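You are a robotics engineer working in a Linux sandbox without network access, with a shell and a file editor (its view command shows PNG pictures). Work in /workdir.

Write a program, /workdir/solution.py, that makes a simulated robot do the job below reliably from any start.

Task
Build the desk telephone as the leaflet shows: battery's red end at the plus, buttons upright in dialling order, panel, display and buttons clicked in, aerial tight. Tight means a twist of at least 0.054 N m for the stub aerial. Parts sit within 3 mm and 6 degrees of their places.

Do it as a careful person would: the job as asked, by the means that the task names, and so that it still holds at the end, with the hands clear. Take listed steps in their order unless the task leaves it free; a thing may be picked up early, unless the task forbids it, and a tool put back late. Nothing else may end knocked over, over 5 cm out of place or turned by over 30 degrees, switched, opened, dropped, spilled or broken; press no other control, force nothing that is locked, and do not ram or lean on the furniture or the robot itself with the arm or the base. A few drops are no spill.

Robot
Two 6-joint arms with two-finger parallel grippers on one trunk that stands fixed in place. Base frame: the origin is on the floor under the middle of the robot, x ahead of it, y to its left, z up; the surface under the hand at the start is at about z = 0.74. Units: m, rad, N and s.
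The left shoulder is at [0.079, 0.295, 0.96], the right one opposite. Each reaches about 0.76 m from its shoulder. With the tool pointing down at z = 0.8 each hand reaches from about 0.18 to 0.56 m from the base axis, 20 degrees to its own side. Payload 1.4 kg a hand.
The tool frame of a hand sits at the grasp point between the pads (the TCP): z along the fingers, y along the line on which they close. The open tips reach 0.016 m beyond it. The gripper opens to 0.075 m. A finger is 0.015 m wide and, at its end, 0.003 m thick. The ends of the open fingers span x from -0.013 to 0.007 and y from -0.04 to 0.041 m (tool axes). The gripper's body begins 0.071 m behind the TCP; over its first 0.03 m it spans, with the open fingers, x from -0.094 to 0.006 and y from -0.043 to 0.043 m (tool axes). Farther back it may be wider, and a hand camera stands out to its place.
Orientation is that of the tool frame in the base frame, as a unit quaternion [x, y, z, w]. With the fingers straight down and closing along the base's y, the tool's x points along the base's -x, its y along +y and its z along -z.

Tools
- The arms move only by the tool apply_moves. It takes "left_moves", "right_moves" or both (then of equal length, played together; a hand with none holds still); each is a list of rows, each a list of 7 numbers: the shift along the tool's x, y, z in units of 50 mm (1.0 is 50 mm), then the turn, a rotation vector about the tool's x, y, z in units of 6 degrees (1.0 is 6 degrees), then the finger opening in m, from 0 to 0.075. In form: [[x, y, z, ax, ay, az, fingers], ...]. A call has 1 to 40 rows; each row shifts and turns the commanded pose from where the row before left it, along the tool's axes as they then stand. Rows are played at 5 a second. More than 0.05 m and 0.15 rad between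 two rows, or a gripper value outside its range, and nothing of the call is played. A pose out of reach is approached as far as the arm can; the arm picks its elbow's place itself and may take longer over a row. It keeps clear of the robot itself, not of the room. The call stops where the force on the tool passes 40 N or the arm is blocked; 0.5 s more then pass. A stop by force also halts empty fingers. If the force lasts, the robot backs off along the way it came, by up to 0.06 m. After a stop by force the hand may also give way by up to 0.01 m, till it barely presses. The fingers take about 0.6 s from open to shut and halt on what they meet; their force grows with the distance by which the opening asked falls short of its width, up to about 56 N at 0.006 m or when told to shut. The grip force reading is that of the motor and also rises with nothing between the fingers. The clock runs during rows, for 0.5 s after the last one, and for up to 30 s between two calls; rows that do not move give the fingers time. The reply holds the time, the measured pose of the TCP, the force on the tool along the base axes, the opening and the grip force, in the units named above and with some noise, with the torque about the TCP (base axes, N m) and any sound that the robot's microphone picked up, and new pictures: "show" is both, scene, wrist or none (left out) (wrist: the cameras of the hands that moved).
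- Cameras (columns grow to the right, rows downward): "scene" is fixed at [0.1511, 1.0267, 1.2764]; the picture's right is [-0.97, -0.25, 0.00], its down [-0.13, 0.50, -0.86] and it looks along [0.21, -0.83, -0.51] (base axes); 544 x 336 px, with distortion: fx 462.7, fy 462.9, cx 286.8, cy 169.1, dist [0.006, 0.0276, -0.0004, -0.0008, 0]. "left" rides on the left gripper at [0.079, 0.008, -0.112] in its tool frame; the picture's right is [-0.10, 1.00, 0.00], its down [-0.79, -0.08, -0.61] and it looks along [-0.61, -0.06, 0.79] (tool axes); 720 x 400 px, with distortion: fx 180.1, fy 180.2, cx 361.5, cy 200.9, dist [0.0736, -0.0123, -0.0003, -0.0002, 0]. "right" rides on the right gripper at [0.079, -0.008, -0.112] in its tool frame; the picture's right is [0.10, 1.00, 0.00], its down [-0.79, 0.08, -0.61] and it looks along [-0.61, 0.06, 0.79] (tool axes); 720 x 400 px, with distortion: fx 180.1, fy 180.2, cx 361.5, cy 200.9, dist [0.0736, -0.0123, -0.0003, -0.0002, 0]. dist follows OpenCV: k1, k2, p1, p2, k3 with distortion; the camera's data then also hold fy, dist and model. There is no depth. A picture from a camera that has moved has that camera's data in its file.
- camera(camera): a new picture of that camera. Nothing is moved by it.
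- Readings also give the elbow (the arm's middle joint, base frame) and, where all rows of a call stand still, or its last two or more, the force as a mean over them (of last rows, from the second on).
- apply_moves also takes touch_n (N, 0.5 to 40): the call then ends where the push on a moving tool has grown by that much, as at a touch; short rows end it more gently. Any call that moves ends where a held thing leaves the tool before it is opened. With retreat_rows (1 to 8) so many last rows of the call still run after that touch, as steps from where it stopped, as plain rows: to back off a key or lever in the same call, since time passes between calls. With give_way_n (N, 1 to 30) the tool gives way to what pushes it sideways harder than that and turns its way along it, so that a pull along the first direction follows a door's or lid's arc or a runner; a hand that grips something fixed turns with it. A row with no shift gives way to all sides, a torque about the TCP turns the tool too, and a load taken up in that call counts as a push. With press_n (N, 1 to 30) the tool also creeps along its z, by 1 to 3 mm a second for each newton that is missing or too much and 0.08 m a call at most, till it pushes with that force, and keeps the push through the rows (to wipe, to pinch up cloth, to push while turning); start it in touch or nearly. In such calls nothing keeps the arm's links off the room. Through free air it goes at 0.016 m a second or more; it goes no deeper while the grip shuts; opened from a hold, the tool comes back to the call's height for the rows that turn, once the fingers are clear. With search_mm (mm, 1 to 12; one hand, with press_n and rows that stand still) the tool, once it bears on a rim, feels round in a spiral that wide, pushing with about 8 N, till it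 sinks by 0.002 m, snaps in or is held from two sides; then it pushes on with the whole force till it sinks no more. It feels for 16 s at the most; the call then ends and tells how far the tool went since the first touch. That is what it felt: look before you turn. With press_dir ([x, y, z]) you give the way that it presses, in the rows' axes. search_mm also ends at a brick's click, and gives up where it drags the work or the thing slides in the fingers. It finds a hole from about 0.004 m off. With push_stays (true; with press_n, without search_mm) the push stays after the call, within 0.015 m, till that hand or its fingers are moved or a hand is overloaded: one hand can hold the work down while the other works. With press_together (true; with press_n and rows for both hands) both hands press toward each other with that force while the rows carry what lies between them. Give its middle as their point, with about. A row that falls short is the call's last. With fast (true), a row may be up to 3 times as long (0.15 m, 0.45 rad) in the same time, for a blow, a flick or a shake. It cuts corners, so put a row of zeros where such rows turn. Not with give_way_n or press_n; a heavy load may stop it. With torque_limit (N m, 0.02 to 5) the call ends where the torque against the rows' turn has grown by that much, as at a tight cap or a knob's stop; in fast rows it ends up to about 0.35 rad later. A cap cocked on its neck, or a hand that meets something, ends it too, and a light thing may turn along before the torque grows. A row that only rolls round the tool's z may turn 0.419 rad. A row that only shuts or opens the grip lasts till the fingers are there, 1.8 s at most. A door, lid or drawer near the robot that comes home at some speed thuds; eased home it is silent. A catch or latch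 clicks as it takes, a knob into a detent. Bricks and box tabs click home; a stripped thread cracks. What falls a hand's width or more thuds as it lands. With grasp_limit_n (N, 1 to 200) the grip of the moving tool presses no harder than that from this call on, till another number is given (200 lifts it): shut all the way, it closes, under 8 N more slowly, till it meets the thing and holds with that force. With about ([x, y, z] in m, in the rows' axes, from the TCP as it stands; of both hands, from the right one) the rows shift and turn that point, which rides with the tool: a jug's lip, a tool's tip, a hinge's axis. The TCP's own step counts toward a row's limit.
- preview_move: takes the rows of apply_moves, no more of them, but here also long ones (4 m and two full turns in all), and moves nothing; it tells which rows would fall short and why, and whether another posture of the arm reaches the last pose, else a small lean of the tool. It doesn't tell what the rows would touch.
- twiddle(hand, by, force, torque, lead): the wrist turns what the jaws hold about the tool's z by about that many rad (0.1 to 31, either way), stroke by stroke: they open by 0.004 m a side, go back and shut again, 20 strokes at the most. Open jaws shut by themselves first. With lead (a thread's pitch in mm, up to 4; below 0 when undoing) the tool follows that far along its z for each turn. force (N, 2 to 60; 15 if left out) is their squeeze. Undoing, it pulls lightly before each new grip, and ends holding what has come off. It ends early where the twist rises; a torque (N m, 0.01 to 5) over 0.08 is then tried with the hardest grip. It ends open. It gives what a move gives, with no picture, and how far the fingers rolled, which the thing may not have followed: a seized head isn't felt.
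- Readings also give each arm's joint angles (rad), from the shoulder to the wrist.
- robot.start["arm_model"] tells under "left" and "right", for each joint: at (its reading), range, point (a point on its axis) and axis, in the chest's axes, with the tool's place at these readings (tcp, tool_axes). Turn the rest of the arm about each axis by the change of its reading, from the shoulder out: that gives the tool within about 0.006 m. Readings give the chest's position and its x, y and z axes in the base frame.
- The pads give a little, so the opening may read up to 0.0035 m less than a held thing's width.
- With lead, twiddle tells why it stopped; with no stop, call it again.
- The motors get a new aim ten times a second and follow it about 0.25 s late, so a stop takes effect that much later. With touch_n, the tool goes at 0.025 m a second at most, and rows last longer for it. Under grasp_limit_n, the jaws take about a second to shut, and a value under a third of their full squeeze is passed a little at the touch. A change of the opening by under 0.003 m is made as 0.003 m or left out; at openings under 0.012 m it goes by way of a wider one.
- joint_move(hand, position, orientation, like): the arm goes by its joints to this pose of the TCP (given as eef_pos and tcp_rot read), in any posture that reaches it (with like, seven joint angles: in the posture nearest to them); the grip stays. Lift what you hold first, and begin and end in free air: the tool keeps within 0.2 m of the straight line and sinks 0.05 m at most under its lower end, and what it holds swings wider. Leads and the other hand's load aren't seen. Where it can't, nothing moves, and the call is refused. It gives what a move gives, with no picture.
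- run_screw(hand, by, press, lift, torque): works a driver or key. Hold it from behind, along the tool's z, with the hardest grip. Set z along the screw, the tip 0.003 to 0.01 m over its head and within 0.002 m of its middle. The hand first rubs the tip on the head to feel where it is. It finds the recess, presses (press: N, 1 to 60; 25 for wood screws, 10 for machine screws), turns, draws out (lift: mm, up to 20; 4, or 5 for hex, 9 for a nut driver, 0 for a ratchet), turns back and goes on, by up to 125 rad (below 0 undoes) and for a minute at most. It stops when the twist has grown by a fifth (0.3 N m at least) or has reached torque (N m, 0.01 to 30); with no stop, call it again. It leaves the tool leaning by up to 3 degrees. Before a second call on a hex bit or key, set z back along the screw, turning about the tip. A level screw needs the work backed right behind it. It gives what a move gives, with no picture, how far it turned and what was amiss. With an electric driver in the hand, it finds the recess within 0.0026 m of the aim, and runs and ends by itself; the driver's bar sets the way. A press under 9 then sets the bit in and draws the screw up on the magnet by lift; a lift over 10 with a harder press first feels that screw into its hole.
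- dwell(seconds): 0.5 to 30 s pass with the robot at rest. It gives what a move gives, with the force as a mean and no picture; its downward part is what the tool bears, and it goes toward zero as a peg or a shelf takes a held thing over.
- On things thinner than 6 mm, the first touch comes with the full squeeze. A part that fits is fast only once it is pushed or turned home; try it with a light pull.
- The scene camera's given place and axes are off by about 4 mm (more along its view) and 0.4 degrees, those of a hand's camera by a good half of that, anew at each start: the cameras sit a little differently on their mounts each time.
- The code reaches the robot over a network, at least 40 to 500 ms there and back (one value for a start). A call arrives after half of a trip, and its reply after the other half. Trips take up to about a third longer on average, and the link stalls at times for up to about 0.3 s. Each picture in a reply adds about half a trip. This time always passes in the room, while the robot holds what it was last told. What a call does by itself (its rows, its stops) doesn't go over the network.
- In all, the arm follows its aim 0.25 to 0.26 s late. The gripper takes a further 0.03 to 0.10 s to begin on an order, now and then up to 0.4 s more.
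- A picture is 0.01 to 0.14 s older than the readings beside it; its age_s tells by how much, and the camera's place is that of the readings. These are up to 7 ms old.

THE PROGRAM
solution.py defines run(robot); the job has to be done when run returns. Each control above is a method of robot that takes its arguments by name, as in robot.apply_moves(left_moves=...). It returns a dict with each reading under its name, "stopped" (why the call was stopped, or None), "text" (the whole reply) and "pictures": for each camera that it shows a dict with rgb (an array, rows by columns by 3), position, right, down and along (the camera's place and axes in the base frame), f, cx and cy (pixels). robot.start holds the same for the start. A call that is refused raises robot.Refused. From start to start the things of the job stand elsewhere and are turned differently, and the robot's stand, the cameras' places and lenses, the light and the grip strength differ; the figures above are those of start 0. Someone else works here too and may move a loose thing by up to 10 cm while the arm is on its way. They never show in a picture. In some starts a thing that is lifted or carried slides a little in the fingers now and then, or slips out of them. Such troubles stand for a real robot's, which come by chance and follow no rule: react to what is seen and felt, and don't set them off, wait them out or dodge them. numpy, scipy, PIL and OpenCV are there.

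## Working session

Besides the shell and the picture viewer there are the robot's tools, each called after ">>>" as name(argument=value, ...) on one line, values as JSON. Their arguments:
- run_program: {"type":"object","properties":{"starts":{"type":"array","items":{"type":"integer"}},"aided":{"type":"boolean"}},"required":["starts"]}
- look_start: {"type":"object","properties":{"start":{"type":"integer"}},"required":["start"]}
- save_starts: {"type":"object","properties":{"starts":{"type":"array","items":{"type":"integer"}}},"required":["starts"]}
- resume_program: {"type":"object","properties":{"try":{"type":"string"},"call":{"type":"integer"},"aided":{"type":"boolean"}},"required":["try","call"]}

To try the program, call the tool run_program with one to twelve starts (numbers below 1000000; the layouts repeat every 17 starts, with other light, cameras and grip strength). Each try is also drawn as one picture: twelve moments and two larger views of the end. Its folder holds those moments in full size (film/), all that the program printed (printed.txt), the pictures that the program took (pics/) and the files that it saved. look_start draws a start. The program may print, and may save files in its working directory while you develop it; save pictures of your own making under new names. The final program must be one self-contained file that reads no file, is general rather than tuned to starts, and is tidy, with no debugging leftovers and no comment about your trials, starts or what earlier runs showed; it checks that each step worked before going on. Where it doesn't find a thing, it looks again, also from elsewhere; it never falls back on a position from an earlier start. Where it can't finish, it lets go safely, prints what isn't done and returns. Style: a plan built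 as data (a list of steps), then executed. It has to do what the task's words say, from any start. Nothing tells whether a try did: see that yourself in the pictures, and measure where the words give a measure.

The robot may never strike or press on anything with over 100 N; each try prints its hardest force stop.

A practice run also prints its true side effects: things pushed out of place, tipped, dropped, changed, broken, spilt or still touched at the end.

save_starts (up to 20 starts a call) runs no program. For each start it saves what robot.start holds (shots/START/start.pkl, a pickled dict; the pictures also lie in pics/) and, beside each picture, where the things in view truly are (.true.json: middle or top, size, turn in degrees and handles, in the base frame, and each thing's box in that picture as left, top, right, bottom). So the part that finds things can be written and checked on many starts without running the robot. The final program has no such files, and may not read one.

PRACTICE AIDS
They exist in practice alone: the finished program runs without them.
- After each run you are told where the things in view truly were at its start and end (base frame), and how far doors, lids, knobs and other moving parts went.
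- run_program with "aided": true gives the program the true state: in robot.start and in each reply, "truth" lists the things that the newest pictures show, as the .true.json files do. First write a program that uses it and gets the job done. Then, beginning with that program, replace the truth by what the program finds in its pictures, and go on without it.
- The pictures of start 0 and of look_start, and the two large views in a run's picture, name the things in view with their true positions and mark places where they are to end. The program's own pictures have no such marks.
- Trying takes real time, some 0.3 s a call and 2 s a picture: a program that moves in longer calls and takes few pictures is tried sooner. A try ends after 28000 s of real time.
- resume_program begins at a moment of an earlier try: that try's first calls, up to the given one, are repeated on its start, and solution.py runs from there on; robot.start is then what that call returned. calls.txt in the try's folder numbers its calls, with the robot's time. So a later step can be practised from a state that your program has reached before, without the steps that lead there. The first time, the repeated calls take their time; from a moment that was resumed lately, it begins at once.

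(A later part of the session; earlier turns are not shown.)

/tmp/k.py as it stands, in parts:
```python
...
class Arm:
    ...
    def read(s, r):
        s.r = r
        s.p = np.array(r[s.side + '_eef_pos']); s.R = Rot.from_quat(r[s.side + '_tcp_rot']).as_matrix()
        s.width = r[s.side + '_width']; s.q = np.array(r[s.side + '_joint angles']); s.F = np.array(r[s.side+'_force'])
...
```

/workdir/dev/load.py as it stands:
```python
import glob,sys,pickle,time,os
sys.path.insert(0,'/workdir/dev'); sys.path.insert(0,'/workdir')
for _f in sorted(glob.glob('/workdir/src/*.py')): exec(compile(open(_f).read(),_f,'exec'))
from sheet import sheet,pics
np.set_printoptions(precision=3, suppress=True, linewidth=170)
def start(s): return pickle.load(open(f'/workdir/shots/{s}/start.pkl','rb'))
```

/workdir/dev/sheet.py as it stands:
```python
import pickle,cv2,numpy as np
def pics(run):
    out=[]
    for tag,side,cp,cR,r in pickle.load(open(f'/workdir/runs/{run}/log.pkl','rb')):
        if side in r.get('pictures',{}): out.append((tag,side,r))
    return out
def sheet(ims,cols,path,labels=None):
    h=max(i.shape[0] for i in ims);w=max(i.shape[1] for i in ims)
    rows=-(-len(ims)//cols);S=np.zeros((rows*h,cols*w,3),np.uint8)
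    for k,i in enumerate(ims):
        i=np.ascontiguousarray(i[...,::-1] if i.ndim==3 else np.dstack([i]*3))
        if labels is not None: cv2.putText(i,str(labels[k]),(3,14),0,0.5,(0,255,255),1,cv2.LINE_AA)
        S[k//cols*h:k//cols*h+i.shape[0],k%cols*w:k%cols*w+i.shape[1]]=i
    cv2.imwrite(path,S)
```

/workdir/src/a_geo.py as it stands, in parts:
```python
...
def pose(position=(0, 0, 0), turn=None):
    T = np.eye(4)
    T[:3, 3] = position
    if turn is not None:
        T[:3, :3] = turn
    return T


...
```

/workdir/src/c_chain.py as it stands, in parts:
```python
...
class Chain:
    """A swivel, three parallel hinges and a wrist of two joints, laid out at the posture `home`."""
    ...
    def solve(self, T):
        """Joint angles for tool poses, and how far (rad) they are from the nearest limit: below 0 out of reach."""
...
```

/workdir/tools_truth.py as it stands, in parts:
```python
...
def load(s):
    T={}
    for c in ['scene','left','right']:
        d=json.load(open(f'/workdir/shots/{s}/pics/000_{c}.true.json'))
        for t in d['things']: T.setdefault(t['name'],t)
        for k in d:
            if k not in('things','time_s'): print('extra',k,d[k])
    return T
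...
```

>>> run_program(starts=[3,4,12,13], aided=true)

```text
start 3: the program ran to its end; ended at 202 s after 108 calls; force stops 0; side effects: none; picture: runs/007_start3/film.png
truly, at the start (base frame, m): telephone base middle [0.507, 0.075, 0.758], turned 158.0 degrees; phone cell pack middle [0.521, 0.404, 0.752], turned -23.0 degrees; round loudspeaker middle [0.44, 0.477, 0.753], turned -159.0 degrees; main circuit board middle [0.648, -0.125, 0.759], turned -90.0 degrees; cordless handset middle [0.619, 0.472, 0.764], turned -19.0 degrees; keypad panel middle [0.515, 0.28, 0.758], turned -90.0 degrees; display unit middle [0.659, -0.239, 0.755], turned -96.0 degrees; number one button middle [0.428, -0.218, 0.753], turned -85.0 degrees; number two button middle [0.531, -0.124, 0.753], turned 75.0 degrees; number three button middle [0.408, -0.132, 0.754], turned -91.0 degrees; number four button middle [0.542, -0.23, 0.753], turned -115.0 degrees; number five button middle [0.46, -0.132, 0.754], turned -97.0 degrees; number six button middle [0.586, -0.082, 0.753], turned 174.0 degrees; call button middle [0.46, -0.08, 0.754], turned -87.0 degrees; number seven button middle [0.512, -0.184, 0.754], turned -96.0 degrees; number eight button middle [0.343, -0.003, 0.75], turned 164.0 degrees
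truly, at the end (base frame, m): telephone base middle [0.507, 0.075, 0.758], turned 158.0 degrees; phone cell pack middle [0.521, 0.404, 0.752], turned -23.0 degrees; round loudspeaker middle [0.44, 0.477, 0.753], turned -159.0 degrees; main circuit board middle [0.648, -0.125, 0.759], turned -90.0 degrees; cordless handset middle [0.619, 0.472, 0.764], turned -19.0 degrees; keypad panel middle [0.515, 0.28, 0.758], turned -90.0 degrees; display unit middle [0.659, -0.239, 0.755], turned -96.0 degrees; number one button middle [0.428, -0.218, 0.753], turned -85.0 degrees; number two button middle [0.531, -0.124, 0.753], turned 75.0 degrees; number three button middle [0.408, -0.132, 0.754], turned -91.0 degrees; number four button middle [0.542, -0.23, 0.753], turned -115.0 degrees; number five button middle [0.46, -0.132, 0.754], turned -97.0 degrees; number six button middle [0.586, -0.082, 0.753], turned 174.0 degrees; call button middle [0.46, -0.08, 0.754], turned -87.0 degrees; number seven button middle [0.512, -0.184, 0.754], turned -96.0 degrees; number eight button middle [0.343, -0.003, 0.75], turned 164.0 degrees
cpu 2 0.36942076683044434
 STOP stopped in row 10 (right hand): the arm was blocked (hand on something outside); the commanded pose is now the measured one t: 154.3
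left_eef_pos: [0.2506, 0.5506, 1.0189]
left_tcp_rot: [-0.424, 0.906, 0.003, 0.001]
left_force: [-0.3, -0.3, 0.4]
left_wrist_torque: [0.02, -0
sv STOP None t: 166.7
left_eef_pos: [0.3328, 0.7164, 0.8779]
left_tcp_rot: [0.709, -0.703, -0.038, -0.044]
left_force: [1.7, 2.3, -1.0]
left_wrist_torque: [0.08, -
sv STOP None t: 167.5
left_eef_pos: [0.3327, 0.7139, 0.881]
left_tcp_rot: [-0.706, 0.706, 0.036, 0.042]
left_force: [0.5, 1.8, -1.1]
left_wrist_torque: [0.02, 0.01
sv STOP None t: 168.3
left_eef_pos: [0.3318, 0.7129, 0.8791]
left_tcp_rot: [0.706, -0.706, -0.035, -0.039]
left_force: [1.9, 3.4, -0.6]
left_wrist_torque: [-0.04, 
sv STOP None t: 172.4
left_eef_pos: [0.0991, 0.6974, 0.8443]
left_tcp_rot: [-0.256, 0.951, -0.17, 0.021]
left_force: [-0.1, 4.8, -1.0]
left_wrist_torque: [0.04, -0
sv STOP None t: 174.3
left_eef_pos: [0.104, 0.6777, 0.8561]
left_tcp_rot: [-0.549, 0.82, -0.15, -0.061]
left_force: [-0.2, -1.0, -1.6]
left_wrist_torque: [-0.04, -
sv STOP None t: 175.1
left_eef_pos: [0.1045, 0.6777, 0.8562]
left_tcp_rot: [-0.551, 0.818, -0.149, -0.062]
left_force: [0.4, 3.5, -1.4]
left_wrist_torque: [-0.02, 
sv STOP None t: 175.9
left_eef_pos: [0.1063, 0.6766, 0.8512]
left_tcp_rot: [-0.568, 0.806, -0.149, -0.075]
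left_force: [-1.1, -2.4, 1.1]
left_wrist_torque: [-0.02,
sv STOP None t: 176.9
left_eef_pos: [0.1119, 0.6738, 0.8506]
left_tcp_rot: [-0.611, 0.774, -0.132, -0.101]
left_force: [1.0, 5.2, -0.5]
left_wrist_torque: [-0.04, 
sv STOP None t: 177.8
left_eef_pos: [0.1023, 0.6767, 0.8494]
left_tcp_rot: [-0.608, 0.777, -0.129, -0.1]
left_force: [0.7, -5.0, 0.8]
left_wrist_torque: [0.03, -0.
sv STOP None t: 178.8
left_eef_pos: [0.1032, 0.6725, 0.8464]
left_tcp_rot: [-0.558, 0.812, -0.14, -0.101]
left_force: [0.4, 1.2, 0.3]
left_wrist_torque: [0.0, -0.0
sv STOP None t: 188.8
left_eef_pos: [-0.0145, 0.7474, 0.8816]
left_tcp_rot: [0.986, -0.05, -0.136, 0.084]
left_force: [-0.5, -6.4, -0.8]
left_wrist_torque: [0.02, 
108

start 4: the program ran to its end; ended at 236 s after 109 calls; force stops 0; side effects: none; picture: runs/007_start4/film.png
truly, at the start (base frame, m): telephone base middle [0.465, -0.07, 0.758], turned -90.0 degrees; phone cell pack middle [0.324, 0.216, 0.752], turned -137.0 degrees; round loudspeaker middle [0.302, 0.042, 0.753], turned -168.0 degrees; main circuit board middle [0.598, -0.275, 0.759], turned -90.0 degrees; cordless handset middle [0.513, 0.286, 0.764], turned -50.0 degrees; keypad panel middle [0.465, 0.13, 0.758], turned -90.0 degrees; display unit middle [0.624, -0.441, 0.755], turned -72.0 degrees; number one button middle [0.342, -0.386, 0.753], turned -17.0 degrees; number two button middle [0.462, -0.282, 0.754], turned -86.0 degrees; number three button middle [0.345, -0.267, 0.753], turned -108.0 degrees; number four button middle [0.462, -0.386, 0.754], turned -89.0 degrees; number five button middle [0.41, -0.282, 0.754], turned -97.0 degrees; number six button middle [0.512, -0.252, 0.753], turned 7.0 degrees; call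 button middle [0.41, -0.23, 0.754], turned -87.0 degrees; number seven button middle [0.462, -0.334, 0.754], turned -96.0 degrees; number eight button middle [0.338, -0.151, 0.753], turned -149.0 degrees
truly, at the end (base frame, m): telephone base middle [0.465, -0.07, 0.758], turned -90.0 degrees; main circuit board middle [0.598, -0.275, 0.759], turned -90.0 degrees; cordless handset middle [0.513, 0.286, 0.764], turned -50.0 degrees; keypad panel middle [0.465, 0.13, 0.758], turned -90.0 degrees; display unit middle [0.624, -0.441, 0.755], turned -72.0 degrees; number one button middle [0.342, -0.386, 0.753], turned -17.0 degrees; number two button middle [0.462, -0.282, 0.754], turned -86.0 degrees; number three button middle [0.345, -0.267, 0.753], turned -108.0 degrees; number four button middle [0.462, -0.386, 0.754], turned -89.0 degrees; number five button middle [0.41, -0.282, 0.754], turned -97.0 degrees; number six button middle [0.512, -0.252, 0.753], turned 7.0 degrees; call button middle [0.41, -0.23, 0.754], turned -87.0 degrees; number seven button middle [0.462, -0.334, 0.754], turned -96.0 degrees; number nine button middle [0.41, -0.386, 0.754], turned -83.0 degrees; star button middle [0.462, -0.23, 0.754], turned -93.0 degrees; number zero button middle [0.41, -0.334, 0.754], turned -90.0 degrees
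cpu 2 0.15992188453674316
sv STOP None t: 180.6
left_eef_pos: [0.3727, 0.6458, 0.9514]
left_tcp_rot: [-0.398, 0.911, -0.045, 0.103]
left_force: [-4.7, -5.2, -2.5]
left_wrist_torque: [0.02, 
sv STOP None t: 181.6
left_eef_pos: [0.3755, 0.6431, 0.9511]
left_tcp_rot: [-0.397, 0.911, -0.049, 0.102]
left_force: [-3.1, -3.3, -1.5]
left_wrist_torque: [0.01, 
sv STOP None t: 182.8
left_eef_pos: [0.325, 0.6488, 0.9273]
left_tcp_rot: [-0.374, 0.923, -0.069, 0.049]
left_force: [-0.8, -1.2, -1.9]
left_wrist_torque: [0.01, 0
sv STOP None t: 184.0
left_eef_pos: [0.3252, 0.646, 0.9255]
left_tcp_rot: [-0.318, 0.945, -0.065, 0.043]
left_force: [3.9, 6.3, 1.2]
left_wrist_torque: [0.0, -0.05
sv STOP None t: 199.4
left_eef_pos: [0.2506, 0.7557, 0.9838]
left_tcp_rot: [0.956, -0.274, -0.037, -0.1]
left_force: [-2.8, -5.3, -2.1]
left_wrist_torque: [0.01, -
109

start 12: the program ran to its end; ended at 247 s after 105 calls; force stops 0; side effects: none; picture: runs/007_start12/film.png
truly, at the start (base frame, m): telephone base middle [0.564, 0.09, 0.758], turned -1.0 degrees; phone cell pack middle [0.42, 0.219, 0.752], turned 78.0 degrees; round loudspeaker middle [0.422, 0.367, 0.753], turned 11.0 degrees; main circuit board middle [0.698, -0.138, 0.759], turned -90.0 degrees; cordless handset middle [0.657, 0.445, 0.764], turned -154.0 degrees; keypad panel middle [0.567, 0.267, 0.758], turned -90.0 degrees; display unit middle [0.528, -0.32, 0.755], turned -96.0 degrees; number one button middle [0.458, -0.248, 0.754], turned -94.0 degrees; number two button middle [0.562, -0.145, 0.754], turned -86.0 degrees; number three button middle [0.453, -0.16, 0.753], turned 13.0 degrees; number four button middle [0.562, -0.249, 0.754], turned -89.0 degrees; number five button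 middle [0.51, -0.144, 0.754], turned -97.0 degrees; number six button middle [0.614, -0.093, 0.754], turned -82.0 degrees; call button middle [0.512, -0.11, 0.753], turned 135.0 degrees; number seven button middle [0.551, -0.179, 0.753], turned -42.0 degrees; number eight button middle [0.418, -0.039, 0.753], turned 7.0 degrees
truly, at the end (base frame, m): telephone base middle [0.564, 0.09, 0.758], turned -1.0 degrees; phone cell pack middle [0.42, 0.219, 0.752], turned 78.0 degrees; round loudspeaker middle [0.422, 0.367, 0.753], turned 11.0 degrees; main circuit board middle [0.698, -0.138, 0.759], turned -90.0 degrees; cordless handset middle [0.657, 0.445, 0.764], turned -154.0 degrees; keypad panel middle [0.567, 0.267, 0.758], turned -90.0 degrees; display unit middle [0.528, -0.32, 0.755], turned -96.0 degrees; number one button middle [0.458, -0.248, 0.754], turned -94.0 degrees; number two button middle [0.562, -0.145, 0.754], turned -86.0 degrees; number three button middle [0.453, -0.16, 0.753], turned 13.0 degrees; number four button middle [0.562, -0.249, 0.754], turned -89.0 degrees; number five button middle [0.51, -0.144, 0.754], turned -97.0 degrees; number six button middle [0.614, -0.093, 0.754], turned -82.0 degrees; call button middle [0.512, -0.11, 0.753], turned 135.0 degrees; number seven button middle [0.551, -0.179, 0.753], turned -42.0 degrees; number eight button middle [0.418, -0.039, 0.753], turned 7.0 degrees
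cpu 2 0.315460205078125
 STOP stopped in row 12 (right hand): the arm was blocked (forearm on something outside); the commanded pose is now the measured one t: 180.7
left_eef_pos: [0.2508, 0.5513, 1.0177]
left_tcp_rot: [-0.423, 0.906, 0.002, 0.004]
left_force: [0.2, -0.1, -0.3]
left_wrist_torque: [0.0, 0.0
sv STOP None t: 194.9
left_eef_pos: [0.3352, 0.7088, 0.9269]
left_tcp_rot: [0.745, -0.661, -0.049, -0.075]
left_force: [-2.0, -4.6, -1.9]
left_wrist_torque: [0.33,
sv STOP None t: 196.3
left_eef_pos: [0.3316, 0.7029, 0.9195]
left_tcp_rot: [0.743, -0.666, -0.041, -0.056]
left_force: [4.0, 5.1, 0.1]
left_wrist_torque: [0.21, -0
sv STOP None t: 197.7
left_eef_pos: [0.3325, 0.7018, 0.9198]
left_tcp_rot: [0.742, -0.666, -0.041, -0.057]
left_force: [-0.2, 0.1, -2.2]
left_wrist_torque: [0.22, 
sv STOP None t: 199.2
left_eef_pos: [0.3222, 0.7062, 0.9173]
left_tcp_rot: [0.738, -0.672, -0.039, -0.052]
left_force: [2.2, 2.0, -0.1]
left_wrist_torque: [0.19, -
sv STOP None t: 200.7
left_eef_pos: [0.3211, 0.7047, 0.9152]
left_tcp_rot: [0.716, -0.696, -0.036, -0.05]
left_force: [-4.3, -5.9, -2.1]
left_wrist_torque: [0.21, 
sv STOP None t: 204.4
left_eef_pos: [0.3323, 0.6738, 0.905]
left_tcp_rot: [0.997, -0.057, -0.037, -0.041]
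left_force: [2.2, 5.4, 0.8]
left_wrist_torque: [-0.06, 0.
sv STOP None t: 210.3
left_eef_pos: [0.3196, 0.763, 0.9703]
left_tcp_rot: [0.908, -0.335, -0.183, -0.173]
left_force: [-1.9, -3.3, -2.4]
left_wrist_torque: [0.2, -
105

start 13: the program ran to its end; ended at 239 s after 109 calls; force stops 0; side effects: none; picture: runs/007_start13/film.png
truly, at the start (base frame, m): telephone base middle [0.381, 0.049, 0.758], turned 90.0 degrees; phone cell pack middle [0.349, 0.463, 0.751], turned -146.0 degrees; round loudspeaker middle [0.261, 0.201, 0.753], turned 6.0 degrees; main circuit board middle [0.548, -0.175, 0.759], turned -90.0 degrees; cordless handset middle [0.478, 0.464, 0.762], turned 134.0 degrees; keypad panel middle [0.415, 0.23, 0.758], turned -90.0 degrees; display unit middle [0.546, -0.364, 0.755], turned -174.0 degrees; number one button middle [0.308, -0.286, 0.754], turned -94.0 degrees; number two button middle [0.412, -0.182, 0.754], turned -86.0 degrees; number three button middle [0.308, -0.182, 0.754], turned -91.0 degrees; number four button middle [0.412, -0.286, 0.754], turned -89.0 degrees; number five button middle [0.377, -0.211, 0.753], turned -104.0 degrees; number six button middle [0.463, -0.099, 0.753], turned 167.0 degrees; call button middle [0.341, -0.113, 0.753], turned -74.0 degrees; number seven button middle [0.434, -0.229, 0.753], turned -69.0 degrees; number eight button middle [0.261, -0.09, 0.753], turned -58.0 degrees
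truly, at the end (base frame, m): telephone base middle [0.381, 0.049, 0.758], turned 90.0 degrees; phone cell pack middle [0.349, 0.463, 0.751], turned -146.0 degrees; round loudspeaker middle [0.261, 0.201, 0.753], turned 6.0 degrees; main circuit board middle [0.548, -0.175, 0.759], turned -90.0 degrees; cordless handset middle [0.478, 0.464, 0.762], turned 134.0 degrees; keypad panel middle [0.415, 0.23, 0.758], turned -90.0 degrees; display unit middle [0.546, -0.364, 0.755], turned -174.0 degrees; number one button middle [0.308, -0.286, 0.754], turned -94.0 degrees; number two button middle [0.412, -0.182, 0.754], turned -86.0 degrees; number three button middle [0.308, -0.182, 0.754], turned -91.0 degrees; number four button middle [0.412, -0.286, 0.754], turned -89.0 degrees; number five button middle [0.377, -0.211, 0.753], turned -104.0 degrees; number six button middle [0.463, -0.099, 0.753], turned 167.0 degrees; call button middle [0.341, -0.113, 0.753], turned -74.0 degrees; number seven button middle [0.434, -0.229, 0.753], turned -69.0 degrees; number eight button middle [0.261, -0.09, 0.753], turned -58.0 degrees
cpu 2 0.15969610214233398
 STOP stopped in row 10 (right hand): the arm was blocked (forearm on something outside); the commanded pose is now the measured one t: 165.4
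left_eef_pos: [0.2523, 0.5489, 1.0193]
left_tcp_rot: [-0.424, 0.906, 0.004, 0.003]
left_force: [-0.1, -0.3, -0.2]
left_wrist_torque: [0.03, -
sv STOP None t: 179.6
left_eef_pos: [0.2864, 0.6795, 0.9658]
left_tcp_rot: [-0.297, 0.951, -0.018, 0.086]
left_force: [-3.9, -5.4, -2.0]
left_wrist_torque: [0.04, 
sv STOP None t: 183.8
left_eef_pos: [0.3532, 0.6733, 0.9098]
left_tcp_rot: [-0.696, 0.712, 0.089, 0.02]
left_force: [-1.5, -1.2, 1.4]
left_wrist_torque: [-0.01, -0
sv STOP None t: 198.1
left_eef_pos: [0.1618, 0.6953, 0.9065]
left_tcp_rot: [-0.569, 0.819, 0.0, -0.076]
left_force: [-1.3, -3.3, -1.5]
left_wrist_torque: [0.06, 0.
sv STOP None t: 215.0
left_eef_pos: [0.1702, 0.4781, 0.9161]
left_tcp_rot: [0.982, -0.032, -0.155, 0.101]
left_force: [1.8, 1.6, 0.6]
left_wrist_torque: [0.0, -0.0
109
```

View /workdir/runs/007_start3/film.png

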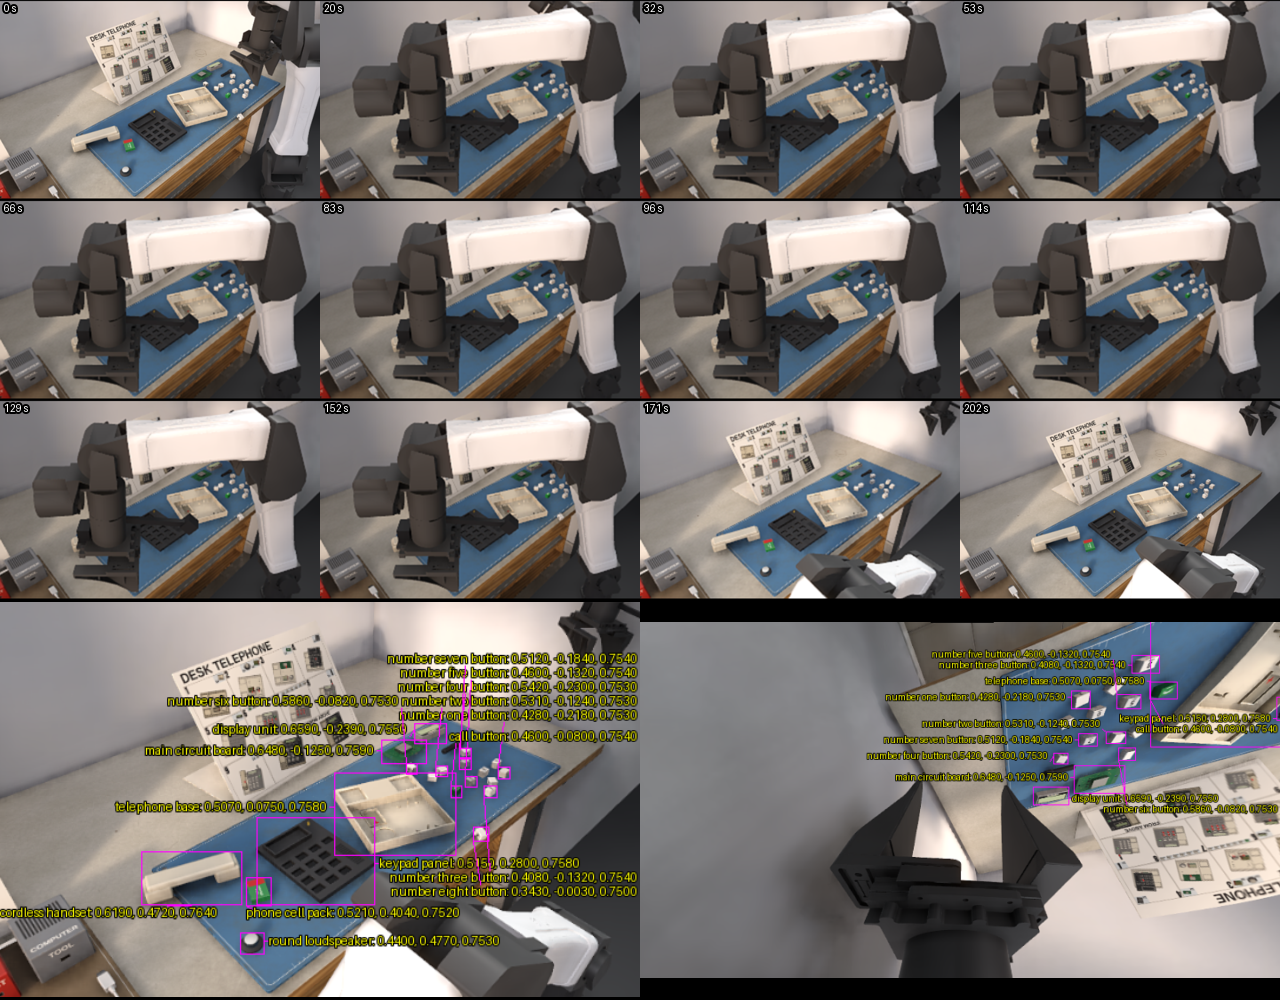

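```bash
cd /workdir; cat > /tmp/a.py <<'E'
exec(open('/workdir/dev/load.py').read())
for s in (3,12,13,4):
    L=pickle.load(open(f'runs/007_start{s}/log.pkl','rb'))
    for tag,side,cp,cR,r in L:
        if side=='right' and tag=='' and cp[1]<-.5: print(s,r['stopped'],r['right_eef_pos'],r['right_tcp_rot'],r['right_elbow'],r['right_force'],r['right_joint angles'])
P=pics('007_start3'); print([(i,p[0],p[1]) for i,p in enumerate(P) if p[1]=='right'][-8:])
sheet([cv2.resize(p[2]['pictures']['right']['rgb'][::-1,::-1],None,fx=.66,fy=.66,interpolation=cv2.INTER_AREA) for p in P if p[1]=='right'][:15],3,'/tmp/s1.png',range(15))
E
python /tmp/a.py
```

```text
3 stopped in row 10 (right hand): the arm was blocked (hand on something outside); the commanded pose is now the measured one [0.3798, -0.4442, 0.9598] [0.186, 0.981, 0.052, 0.034] [0.1789, -0.3601, 1.198] [-2.4, 2.7, -1.6] [-0.468, 0.443, 0.0, 1.356, 1.304, 1.452, -0.091]
12 stopped in row 12 (right hand): the arm was blocked (forearm on something outside); the commanded pose is now the measured one [0.3898, -0.4552, 0.963] [0.189, 0.981, 0.032, 0.017] [0.197, -0.3679, 1.188] [3.6, 13.5, 2.3] [-0.463, 0.529, 0.0, 1.218, 1.381, 1.499, -0.082]
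13 stopped in row 10 (right hand): the arm was blocked (forearm on something outside); the commanded pose is now the measured one [0.3182, -0.4898, 0.9801] [0.271, 0.962, 0.007, 0.028] [0.1411, -0.3602, 1.2109] [1.9, -1.3, 1.8] [-0.639, 0.311, 0.0, 1.457, 1.325, 1.536, -0.089]
4 None [0.2527, -0.5525, 1.0154] [0.416, 0.909, 0.0, 0.009] [0.127, -0.388, 1.208] [-0.2, -0.2, -2.8] [-0.915, 0.349, 0.0, 1.269, 1.51, 1.562, -0.056]
[(14, 'sv', 'right'), (15, 'sv', 'right'), (16, 'sv', 'right'), (17, 'finger', 'right'), (18, 'finger', 'right'), (19, 'finger', 'right'), (20, 'finger', 'right'), (21, 'finger', 'right')]
```

View /tmp/s1.png

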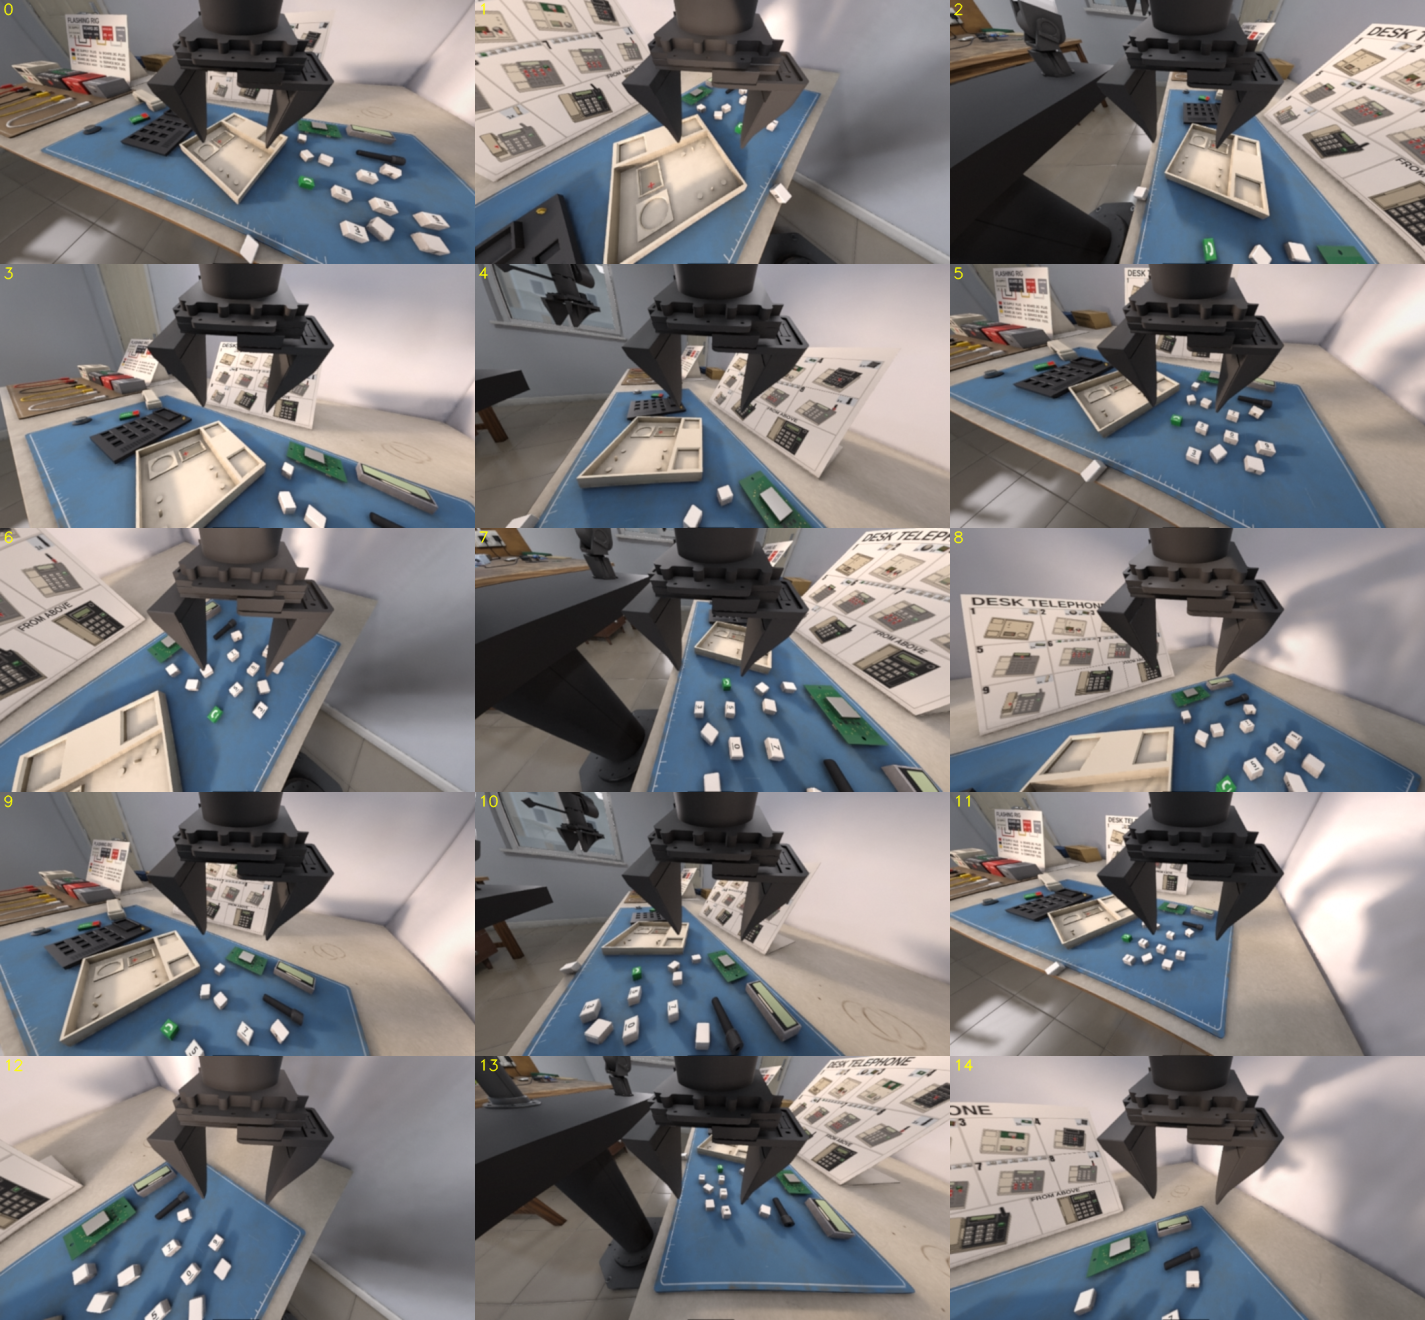

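```bash
cd /workdir; cat > /tmp/a.py <<'E'
exec(open('/workdir/dev/load.py').read())
np.set_printoptions(precision=1, suppress=True, linewidth=200,formatter={'float':lambda v:'%6.1f'%v})
for s in (3,):
    S=start(s); C=Chain(S['arm_model']['right'],pose(S['chest position']))
    L=pickle.load(open(f'runs/007_start{s}/log.pkl','rb')); prev=None
    for tag,side,cp,cR,r in L:
        if side!='right' or tag=='sv' or tag=='': continue
        T=pose(r['right_eef_pos'],Rotation.from_quat(r['right_tcp_rot']).as_matrix())
        q,_=C.solve(T); qc,_=C.solve(pose(cp,cR))
        if prev is not None: print('%7s'%tag,'%5.1f'%(r['t']-prev[2]),'dcmd',(qc-prev[1])*1e3,'dq',(q-prev[0])*1e3,'lag',(qc-q)*1e3)
        prev=q,qc,r['t']
E
python /tmp/a.py
```

```text
 finger   2.0 dcmd [   0.0    0.0    0.0    0.0    0.0    0.0] dq [   1.0   -3.0    5.6   -4.4    2.4    0.8] lag [  -0.4    5.1  -13.7    5.7    6.8    6.9]
 finger   2.0 dcmd [   0.0    0.0    0.0    0.0    0.0    0.0] dq [   2.6    1.1   -2.6    1.9    4.4    1.9] lag [  -3.1    4.0  -11.1    3.8    2.4    5.0]
 finger   2.1 dcmd [   0.0    0.0    0.0    0.0    0.0    0.0] dq [  -3.2   -0.2   -2.5    0.5   -2.2   -3.0] lag [   0.1    4.2   -8.5    3.2    4.7    8.0]
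 finger   2.0 dcmd [   0.0    0.0    0.0    0.0    0.0    0.0] dq [   0.2    0.0   -0.4    0.4    0.0    0.2] lag [  -0.1    4.2   -8.1    2.8    4.6    7.8]
 step 5   1.8 dcmd [  -0.9   -7.9   13.3   -5.4   -0.2   -0.9] dq [  -1.1    0.0    6.2    0.1    1.1    1.1] lag [   0.1   -3.7   -1.0   -2.7    3.3    5.8]
   wait   1.2 dcmd [   0.0    0.0    0.0    0.0    0.0    0.0] dq [   0.0    0.0    0.0    0.0    0.0    0.0] lag [   0.1   -3.7   -1.0   -2.7    3.3    5.8]
 step 0   0.8 dcmd [   0.1   -0.1    0.2   -0.0    0.0    0.1] dq [   0.0    0.0    0.0    0.0    0.0    0.0] lag [   0.2   -3.8   -0.9   -2.7    3.3    5.9]
 step 0   0.9 dcmd [   6.1   11.7  -24.4   12.7    1.1    6.0] dq [   6.0    1.1  -16.8   -0.9   -0.6    5.8] lag [   0.4    6.7   -8.5   10.9    5.0    6.2]
 step 5   1.7 dcmd [  -0.8    0.6   -2.7    2.2   -0.1   -0.8] dq [   0.4    1.4   -1.9    2.5   -0.4   -1.6] lag [  -0.8    5.9   -9.3   10.6    5.3    7.0]
 step 0   0.8 dcmd [  -1.1    7.1   -3.9   -3.1   -0.2   -1.1] dq [  -0.2    3.9   -1.9   -0.1   -0.1    1.8] lag [  -1.7    9.1  -11.4    7.5    5.3    4.1]
 step 5   1.9 dcmd [   0.8    2.4    2.1   -4.5    0.1    0.8] dq [   0.7    5.8   -2.9    1.4    1.3   -1.4] lag [  -1.6    5.7   -6.4    1.6    4.1    6.4]
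   wait   1.2 dcmd [   0.0    0.0    0.0    0.0    0.0    0.0] dq [  -0.1    0.4   -0.6    0.2   -0.0   -0.1] lag [  -1.5    5.3   -5.8    1.4    4.1    6.4]
 step 5   1.8 dcmd [  -4.7   -0.4   -3.3    3.7   -0.8   -4.6] dq [  -3.9   -0.9   -3.5   -1.9   -1.5    0.2] lag [  -2.3    5.8   -5.5    6.9    4.7    1.6]
 step 5   1.8 dcmd [   2.6  -10.7   10.0    0.7    0.5    2.6] dq [   2.3   -1.4    6.8    0.8    1.3    0.1] lag [  -1.9   -3.5   -2.3    6.8    3.9    4.1]
 step 5   1.9 dcmd [   3.4   -3.5    4.2   -0.7    0.6    3.3] dq [   2.2   -0.6    0.5    0.1    0.2    0.2] lag [  -0.7   -6.5    1.4    6.0    4.2    7.2]
 step 2   1.2 dcmd [  -1.5   -1.5    2.7   -1.2   -0.3   -1.5] dq [  -1.7   -1.4    4.7   -1.3   -0.4    0.7] lag [  -0.5   -6.6   -0.7    6.1    4.3    5.1]
 step 5   1.7 dcmd [  -0.6   19.7   -5.5  -14.2   -0.1   -0.6] dq [   0.1    7.1   -0.0   -3.1   -0.7   -1.8] lag [  -1.2    6.0   -6.1   -5.1    5.0    6.3]
   wait   1.2 dcmd [   0.0    0.0    0.0    0.0    0.0    0.0] dq [  -0.1   -0.0    0.0   -0.1    0.1    1.8] lag [  -1.1    6.0   -6.2   -5.0    4.8    4.5]
 step 2   1.2 dcmd [   0.4    2.4   -2.7    0.3    0.1    0.4] dq [   0.1    4.9   -3.1    0.4    1.7   -0.0] lag [  -0.8    3.6   -5.8   -5.2    3.2    4.9]
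 step 2   1.2 dcmd [   1.0    1.8   -8.5    6.6    0.2    1.0] dq [   0.6    2.6  -11.8    1.0   -0.7    0.7] lag [  -0.4    2.8   -2.5    0.4    4.1    5.2]
 step 0   0.8 dcmd [  -0.7   -2.8   -1.9    4.7   -0.1   -0.7] dq [   1.1   -0.1   -3.6    1.6    0.3   -1.2] lag [  -2.3    0.1   -0.8    3.6    3.7    5.7]
 step 2   1.2 dcmd [   0.3    1.7    6.0   -7.7    0.0    0.3] dq [  -0.5   -0.7    2.7   -2.1   -0.1   -0.5] lag [  -1.5    2.5    2.5   -2.1    3.8    6.4]
 step 5   1.8 dcmd [   1.2   -0.6    1.2   -0.7    0.2    1.2] dq [   2.1    1.1   -0.2    1.0    0.1    2.1] lag [  -2.4    0.8    3.9   -3.7    3.9    5.6]
   wait   1.2 dcmd [   0.0    0.0    0.0    0.0    0.0    0.0] dq [   0.0    0.1    0.2   -0.3    0.0    0.0] lag [  -2.4    0.7    3.7   -3.4    3.9    5.6]
 step 5   1.8 dcmd [  -0.2   24.0  -25.5    1.5   -0.0   -0.2] dq [  -0.1   19.0  -17.7   -1.4   -0.0   -0.1] lag [  -2.5    5.6   -4.1   -0.5    3.9    5.4]
 step 0   0.7 dcmd [  -6.0   28.9  -37.5    8.6   -1.0   -5.9] dq [  -4.9   29.3  -37.9    4.4   -1.9   -0.5] lag [  -3.5    5.2   -3.8    3.7    4.7    0.0]
 step 2   1.2 dcmd [   1.0    0.2   -0.3    0.2    0.2    1.0] dq [  -0.4    0.4   -1.2   -1.4    0.2   -0.7] lag [  -2.2    4.9   -3.0    5.3    4.7    1.7]
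 step 2   1.2 dcmd [   0.8   -0.5    2.9   -2.5    0.1    0.7] dq [   0.2    2.3   -0.9    0.8   -0.2    0.6] lag [  -1.7    2.2    0.9    2.0    5.1    1.9]
 step 2   1.2 dcmd [  -2.2    3.3   -0.6   -2.7   -0.4   -2.1] dq [  -1.3    0.6   -0.2   -0.1    1.9    0.5] lag [  -2.5    4.9    0.5   -0.6    2.8   -0.8]
   wait   1.2 dcmd [   0.0    0.0    0.0    0.0    0.0    0.0] dq [   0.1   -0.3    0.9   -0.6    0.0    0.1] lag [  -2.6    5.2   -0.4   -0.0    2.8   -0.9]
 step 0   0.8 dcmd [  -5.8   14.9  -17.7    2.8   -1.0   -5.7] dq [  -4.7   17.4  -17.7    2.2   -0.8   -0.7] lag [  -3.7    2.7   -0.3    0.6    2.5   -5.9]
 step 5   1.7 dcmd [  -0.2   -1.7    3.7   -1.9   -0.0   -0.2] dq [  -0.5   -2.3    7.6   -3.4   -0.2    1.5] lag [  -3.5    3.2   -4.3    2.0    2.7   -7.7]
 step 2   1.2 dcmd [   3.5   -4.0    9.7   -5.8    0.6    3.4] dq [   3.0   -0.7    6.3    0.7    1.5    0.9] lag [  -3.0   -0.0   -0.8   -4.4    1.8   -5.1]
 step 0   0.8 dcmd [  -2.7   -3.6    6.1   -2.5   -0.5   -2.7] dq [  -3.2    1.9    1.9    4.3   -1.5   -0.8] lag [  -2.5   -5.5    3.4  -11.2    2.8   -7.0]
 step 2   1.2 dcmd [  15.5   -8.9   16.1   -7.3    2.7   15.3] dq [  14.2   -5.9   10.1   -4.3    1.3    1.9] lag [  -1.2   -8.5    9.4  -14.2    4.2    6.4]
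   wait   1.1 dcmd [   0.0    0.0    0.0    0.0    0.0    0.0] dq [   0.1   -0.4    0.6   -0.3    0.0    0.1] lag [  -1.3   -8.1    8.7  -13.9    4.2    6.3]
 step 2   1.2 dcmd [  -5.1    6.6   -7.5    0.9   -0.9   -5.0] dq [  -5.0    1.8   -1.4   -0.4   -0.5   -1.0] lag [  -1.3   -3.3    2.6  -12.6    3.8    2.4]
 step 0   0.8 dcmd [ -10.7   -5.4   -4.6   10.0   -1.9  -10.5] dq [  -7.8   -1.0   -0.7   -0.1   -0.3    0.4] lag [  -4.2   -7.6   -1.2   -2.4    2.3   -8.6]
 step 0   0.8 dcmd [  -4.8  -18.3   37.5  -19.2   -0.8   -4.8] dq [  -5.0  -19.9   34.5   -8.4    0.6   -1.1] lag [  -4.1   -6.0    1.7  -13.2    0.8  -12.3]
 step 2   1.2 dcmd [   0.6   -0.8    5.7   -5.0    0.1    0.6] dq [   0.2   -0.8    5.9   -9.0    0.6    0.1] lag [  -3.6   -5.9    1.6   -9.2    0.3  -11.8]
 step 2   1.2 dcmd [  -0.6    1.9   -1.9    0.0   -0.1   -0.6] dq [  -1.2   -0.5    1.7   -3.4   -1.9   -1.0] lag [  -3.1   -3.5   -2.0   -5.8    2.1  -11.4]
   wait   1.2 dcmd [   0.0    0.0    0.0    0.0    0.0    0.0] dq [   0.0   -0.1   -0.2    0.3    0.0    0.0] lag [  -3.1   -3.4   -1.8   -6.1    2.1  -11.4]
 step 5   1.8 dcmd [   3.8    4.4  -40.1   35.7    0.7    3.7] dq [   3.2    2.4  -40.3   21.7    0.4   -1.1] lag [  -2.4   -1.4   -1.5    7.8    2.3   -6.6]
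 step 2   1.1 dcmd [   0.2   -3.5    6.3   -2.8    0.0    0.2] dq [  -0.4   -0.6    1.1   -0.4   -0.1   -0.4] lag [  -1.9   -4.3    3.7    5.4    2.4   -6.0]
 step 5   1.8 dcmd [   0.6    3.0    5.3   -8.3    0.1    0.6] dq [  -0.5   -0.4    6.1   -1.6   -0.4    1.9] lag [  -0.8   -0.8    2.9   -1.2    2.9   -7.3]
 step 0   0.8 dcmd [  -8.6  -17.1   18.3   -1.1   -1.5   -8.4] dq [  -6.2   -8.5   11.6    3.4    2.4   -2.5] lag [  -3.1   -9.4    9.6   -5.8   -0.9  -13.2]
 step 5   1.8 dcmd [   0.0    4.7   -2.1   -2.6    0.0    0.0] dq [  -0.6    1.0    0.8    0.2   -0.5   -2.6] lag [  -2.5   -5.8    6.8   -8.6   -0.4  -10.6]
   wait   1.2 dcmd [   0.0    0.0    0.0    0.0    0.0    0.0] dq [  -0.1   -0.5    0.8   -0.3   -0.0   -0.1] lag [  -2.3   -5.3    6.0   -8.3   -0.3  -10.5]
 step 5   1.8 dcmd [   0.9    1.3    0.2   -1.5    0.2    0.9] dq [   0.7    0.2    0.5   -0.7    0.1    0.7] lag [  -2.1   -4.2    5.7   -9.1   -0.3  -10.3]
 step 0   0.7 dcmd [  -5.2   -2.5    3.2   -0.6   -0.9   -5.1] dq [  -4.7   -3.6   11.1   -5.5   -0.9   -2.7] lag [  -2.6   -3.1   -2.2   -4.2   -0.3  -12.7]
 step 0   0.8 dcmd [   5.0   35.9  -16.0  -19.9    0.9    4.9] dq [   4.7   28.0  -14.3  -11.7    0.0   -1.2] lag [  -2.3    4.8   -4.0  -12.5    0.5   -6.5]
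 step 5   1.8 dcmd [  14.0  -19.5   30.5  -11.1    2.4   13.8] dq [  14.5  -10.3   26.4  -14.2    1.1    2.2] lag [  -2.7   -4.4    0.2   -9.4    1.9    5.1]
 step 2   1.2 dcmd [   2.4   -2.1   -0.6    2.7    0.4    2.3] dq [   0.3   -1.1   -1.1    0.2    0.3    0.2] lag [  -0.6   -5.5    0.8   -7.0    2.0    7.2]
   wait   1.2 dcmd [   0.0    0.0    0.0    0.0    0.0    0.0] dq [   0.1   -2.0    2.9   -2.9    0.3    0.1] lag [  -0.7   -3.5   -2.2   -4.0    1.7    7.1]
 step 0   0.8 dcmd [  -2.6    0.9   -1.3    0.5   -0.4   -2.5] dq [  -1.3    0.6   -0.6    0.0   -0.2   -1.3] lag [  -2.0   -3.2   -2.9   -3.6    1.4    5.8]
 step 2   1.3 dcmd [  -1.7    3.0   -4.5    1.5   -0.3   -1.7] dq [  -0.8   -0.1    1.0   -1.0    0.0    1.2] lag [  -2.9   -0.1   -8.5   -1.1    1.1    3.0]
 step 5   1.8 dcmd [  -0.1   -2.9    8.5   -5.6   -0.0   -0.1] dq [   0.1    0.4   -1.0    0.7    0.0    0.1] lag [  -3.2   -3.4    1.1   -7.3    1.1    2.7]
 step 0   0.8 dcmd [  -0.5  -18.0   33.9  -16.0   -0.1   -0.5] dq [  -0.1  -11.5   27.6  -10.2   -0.9   -0.0] lag [  -3.6   -9.8    7.3  -13.1    1.8    2.3]
 step 0   0.8 dcmd [  -2.7   -4.5   -5.0    9.6   -0.5   -2.7] dq [  -3.2   -8.6    3.4   -3.1   -1.2   -1.0] lag [  -3.2   -5.8   -1.1   -0.5    2.6    0.6]
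   wait   1.2 dcmd [   0.0    0.0    0.0    0.0    0.0    0.0] dq [  -0.4    0.5   -1.2    0.7   -0.1   -0.4] lag [  -2.8   -6.2    0.1   -1.2    2.6    1.0]
 step 0   0.8 dcmd [  -5.4   -2.3   12.7  -10.4   -0.9   -5.4] dq [  -4.4   -5.5   11.9   -2.1    1.2    1.8] lag [  -3.9   -3.0    0.8   -9.5    0.5   -6.2]
 step 5   1.8 dcmd [  -1.4    0.8    0.3   -1.0   -0.2   -1.4] dq [  -1.6    0.7    2.7   -1.4   -0.5   -1.5] lag [  -3.7   -2.9   -1.6   -9.1    0.7   -6.0]
 step 5   1.7 dcmd [  -1.7    5.6    3.3   -8.9   -0.3   -1.7] dq [  -1.6    2.4   -2.0   -4.3    0.3   -1.6] lag [  -3.9    0.3    3.8  -13.7    0.2   -6.2]
 step 0   0.8 dcmd [  -1.6   -0.8   -0.2    1.1   -0.3   -1.6] dq [  -2.0   -0.6    4.9   -2.3   -0.4    0.1] lag [  -3.6    0.0   -1.2  -10.4    0.3   -7.8]
```

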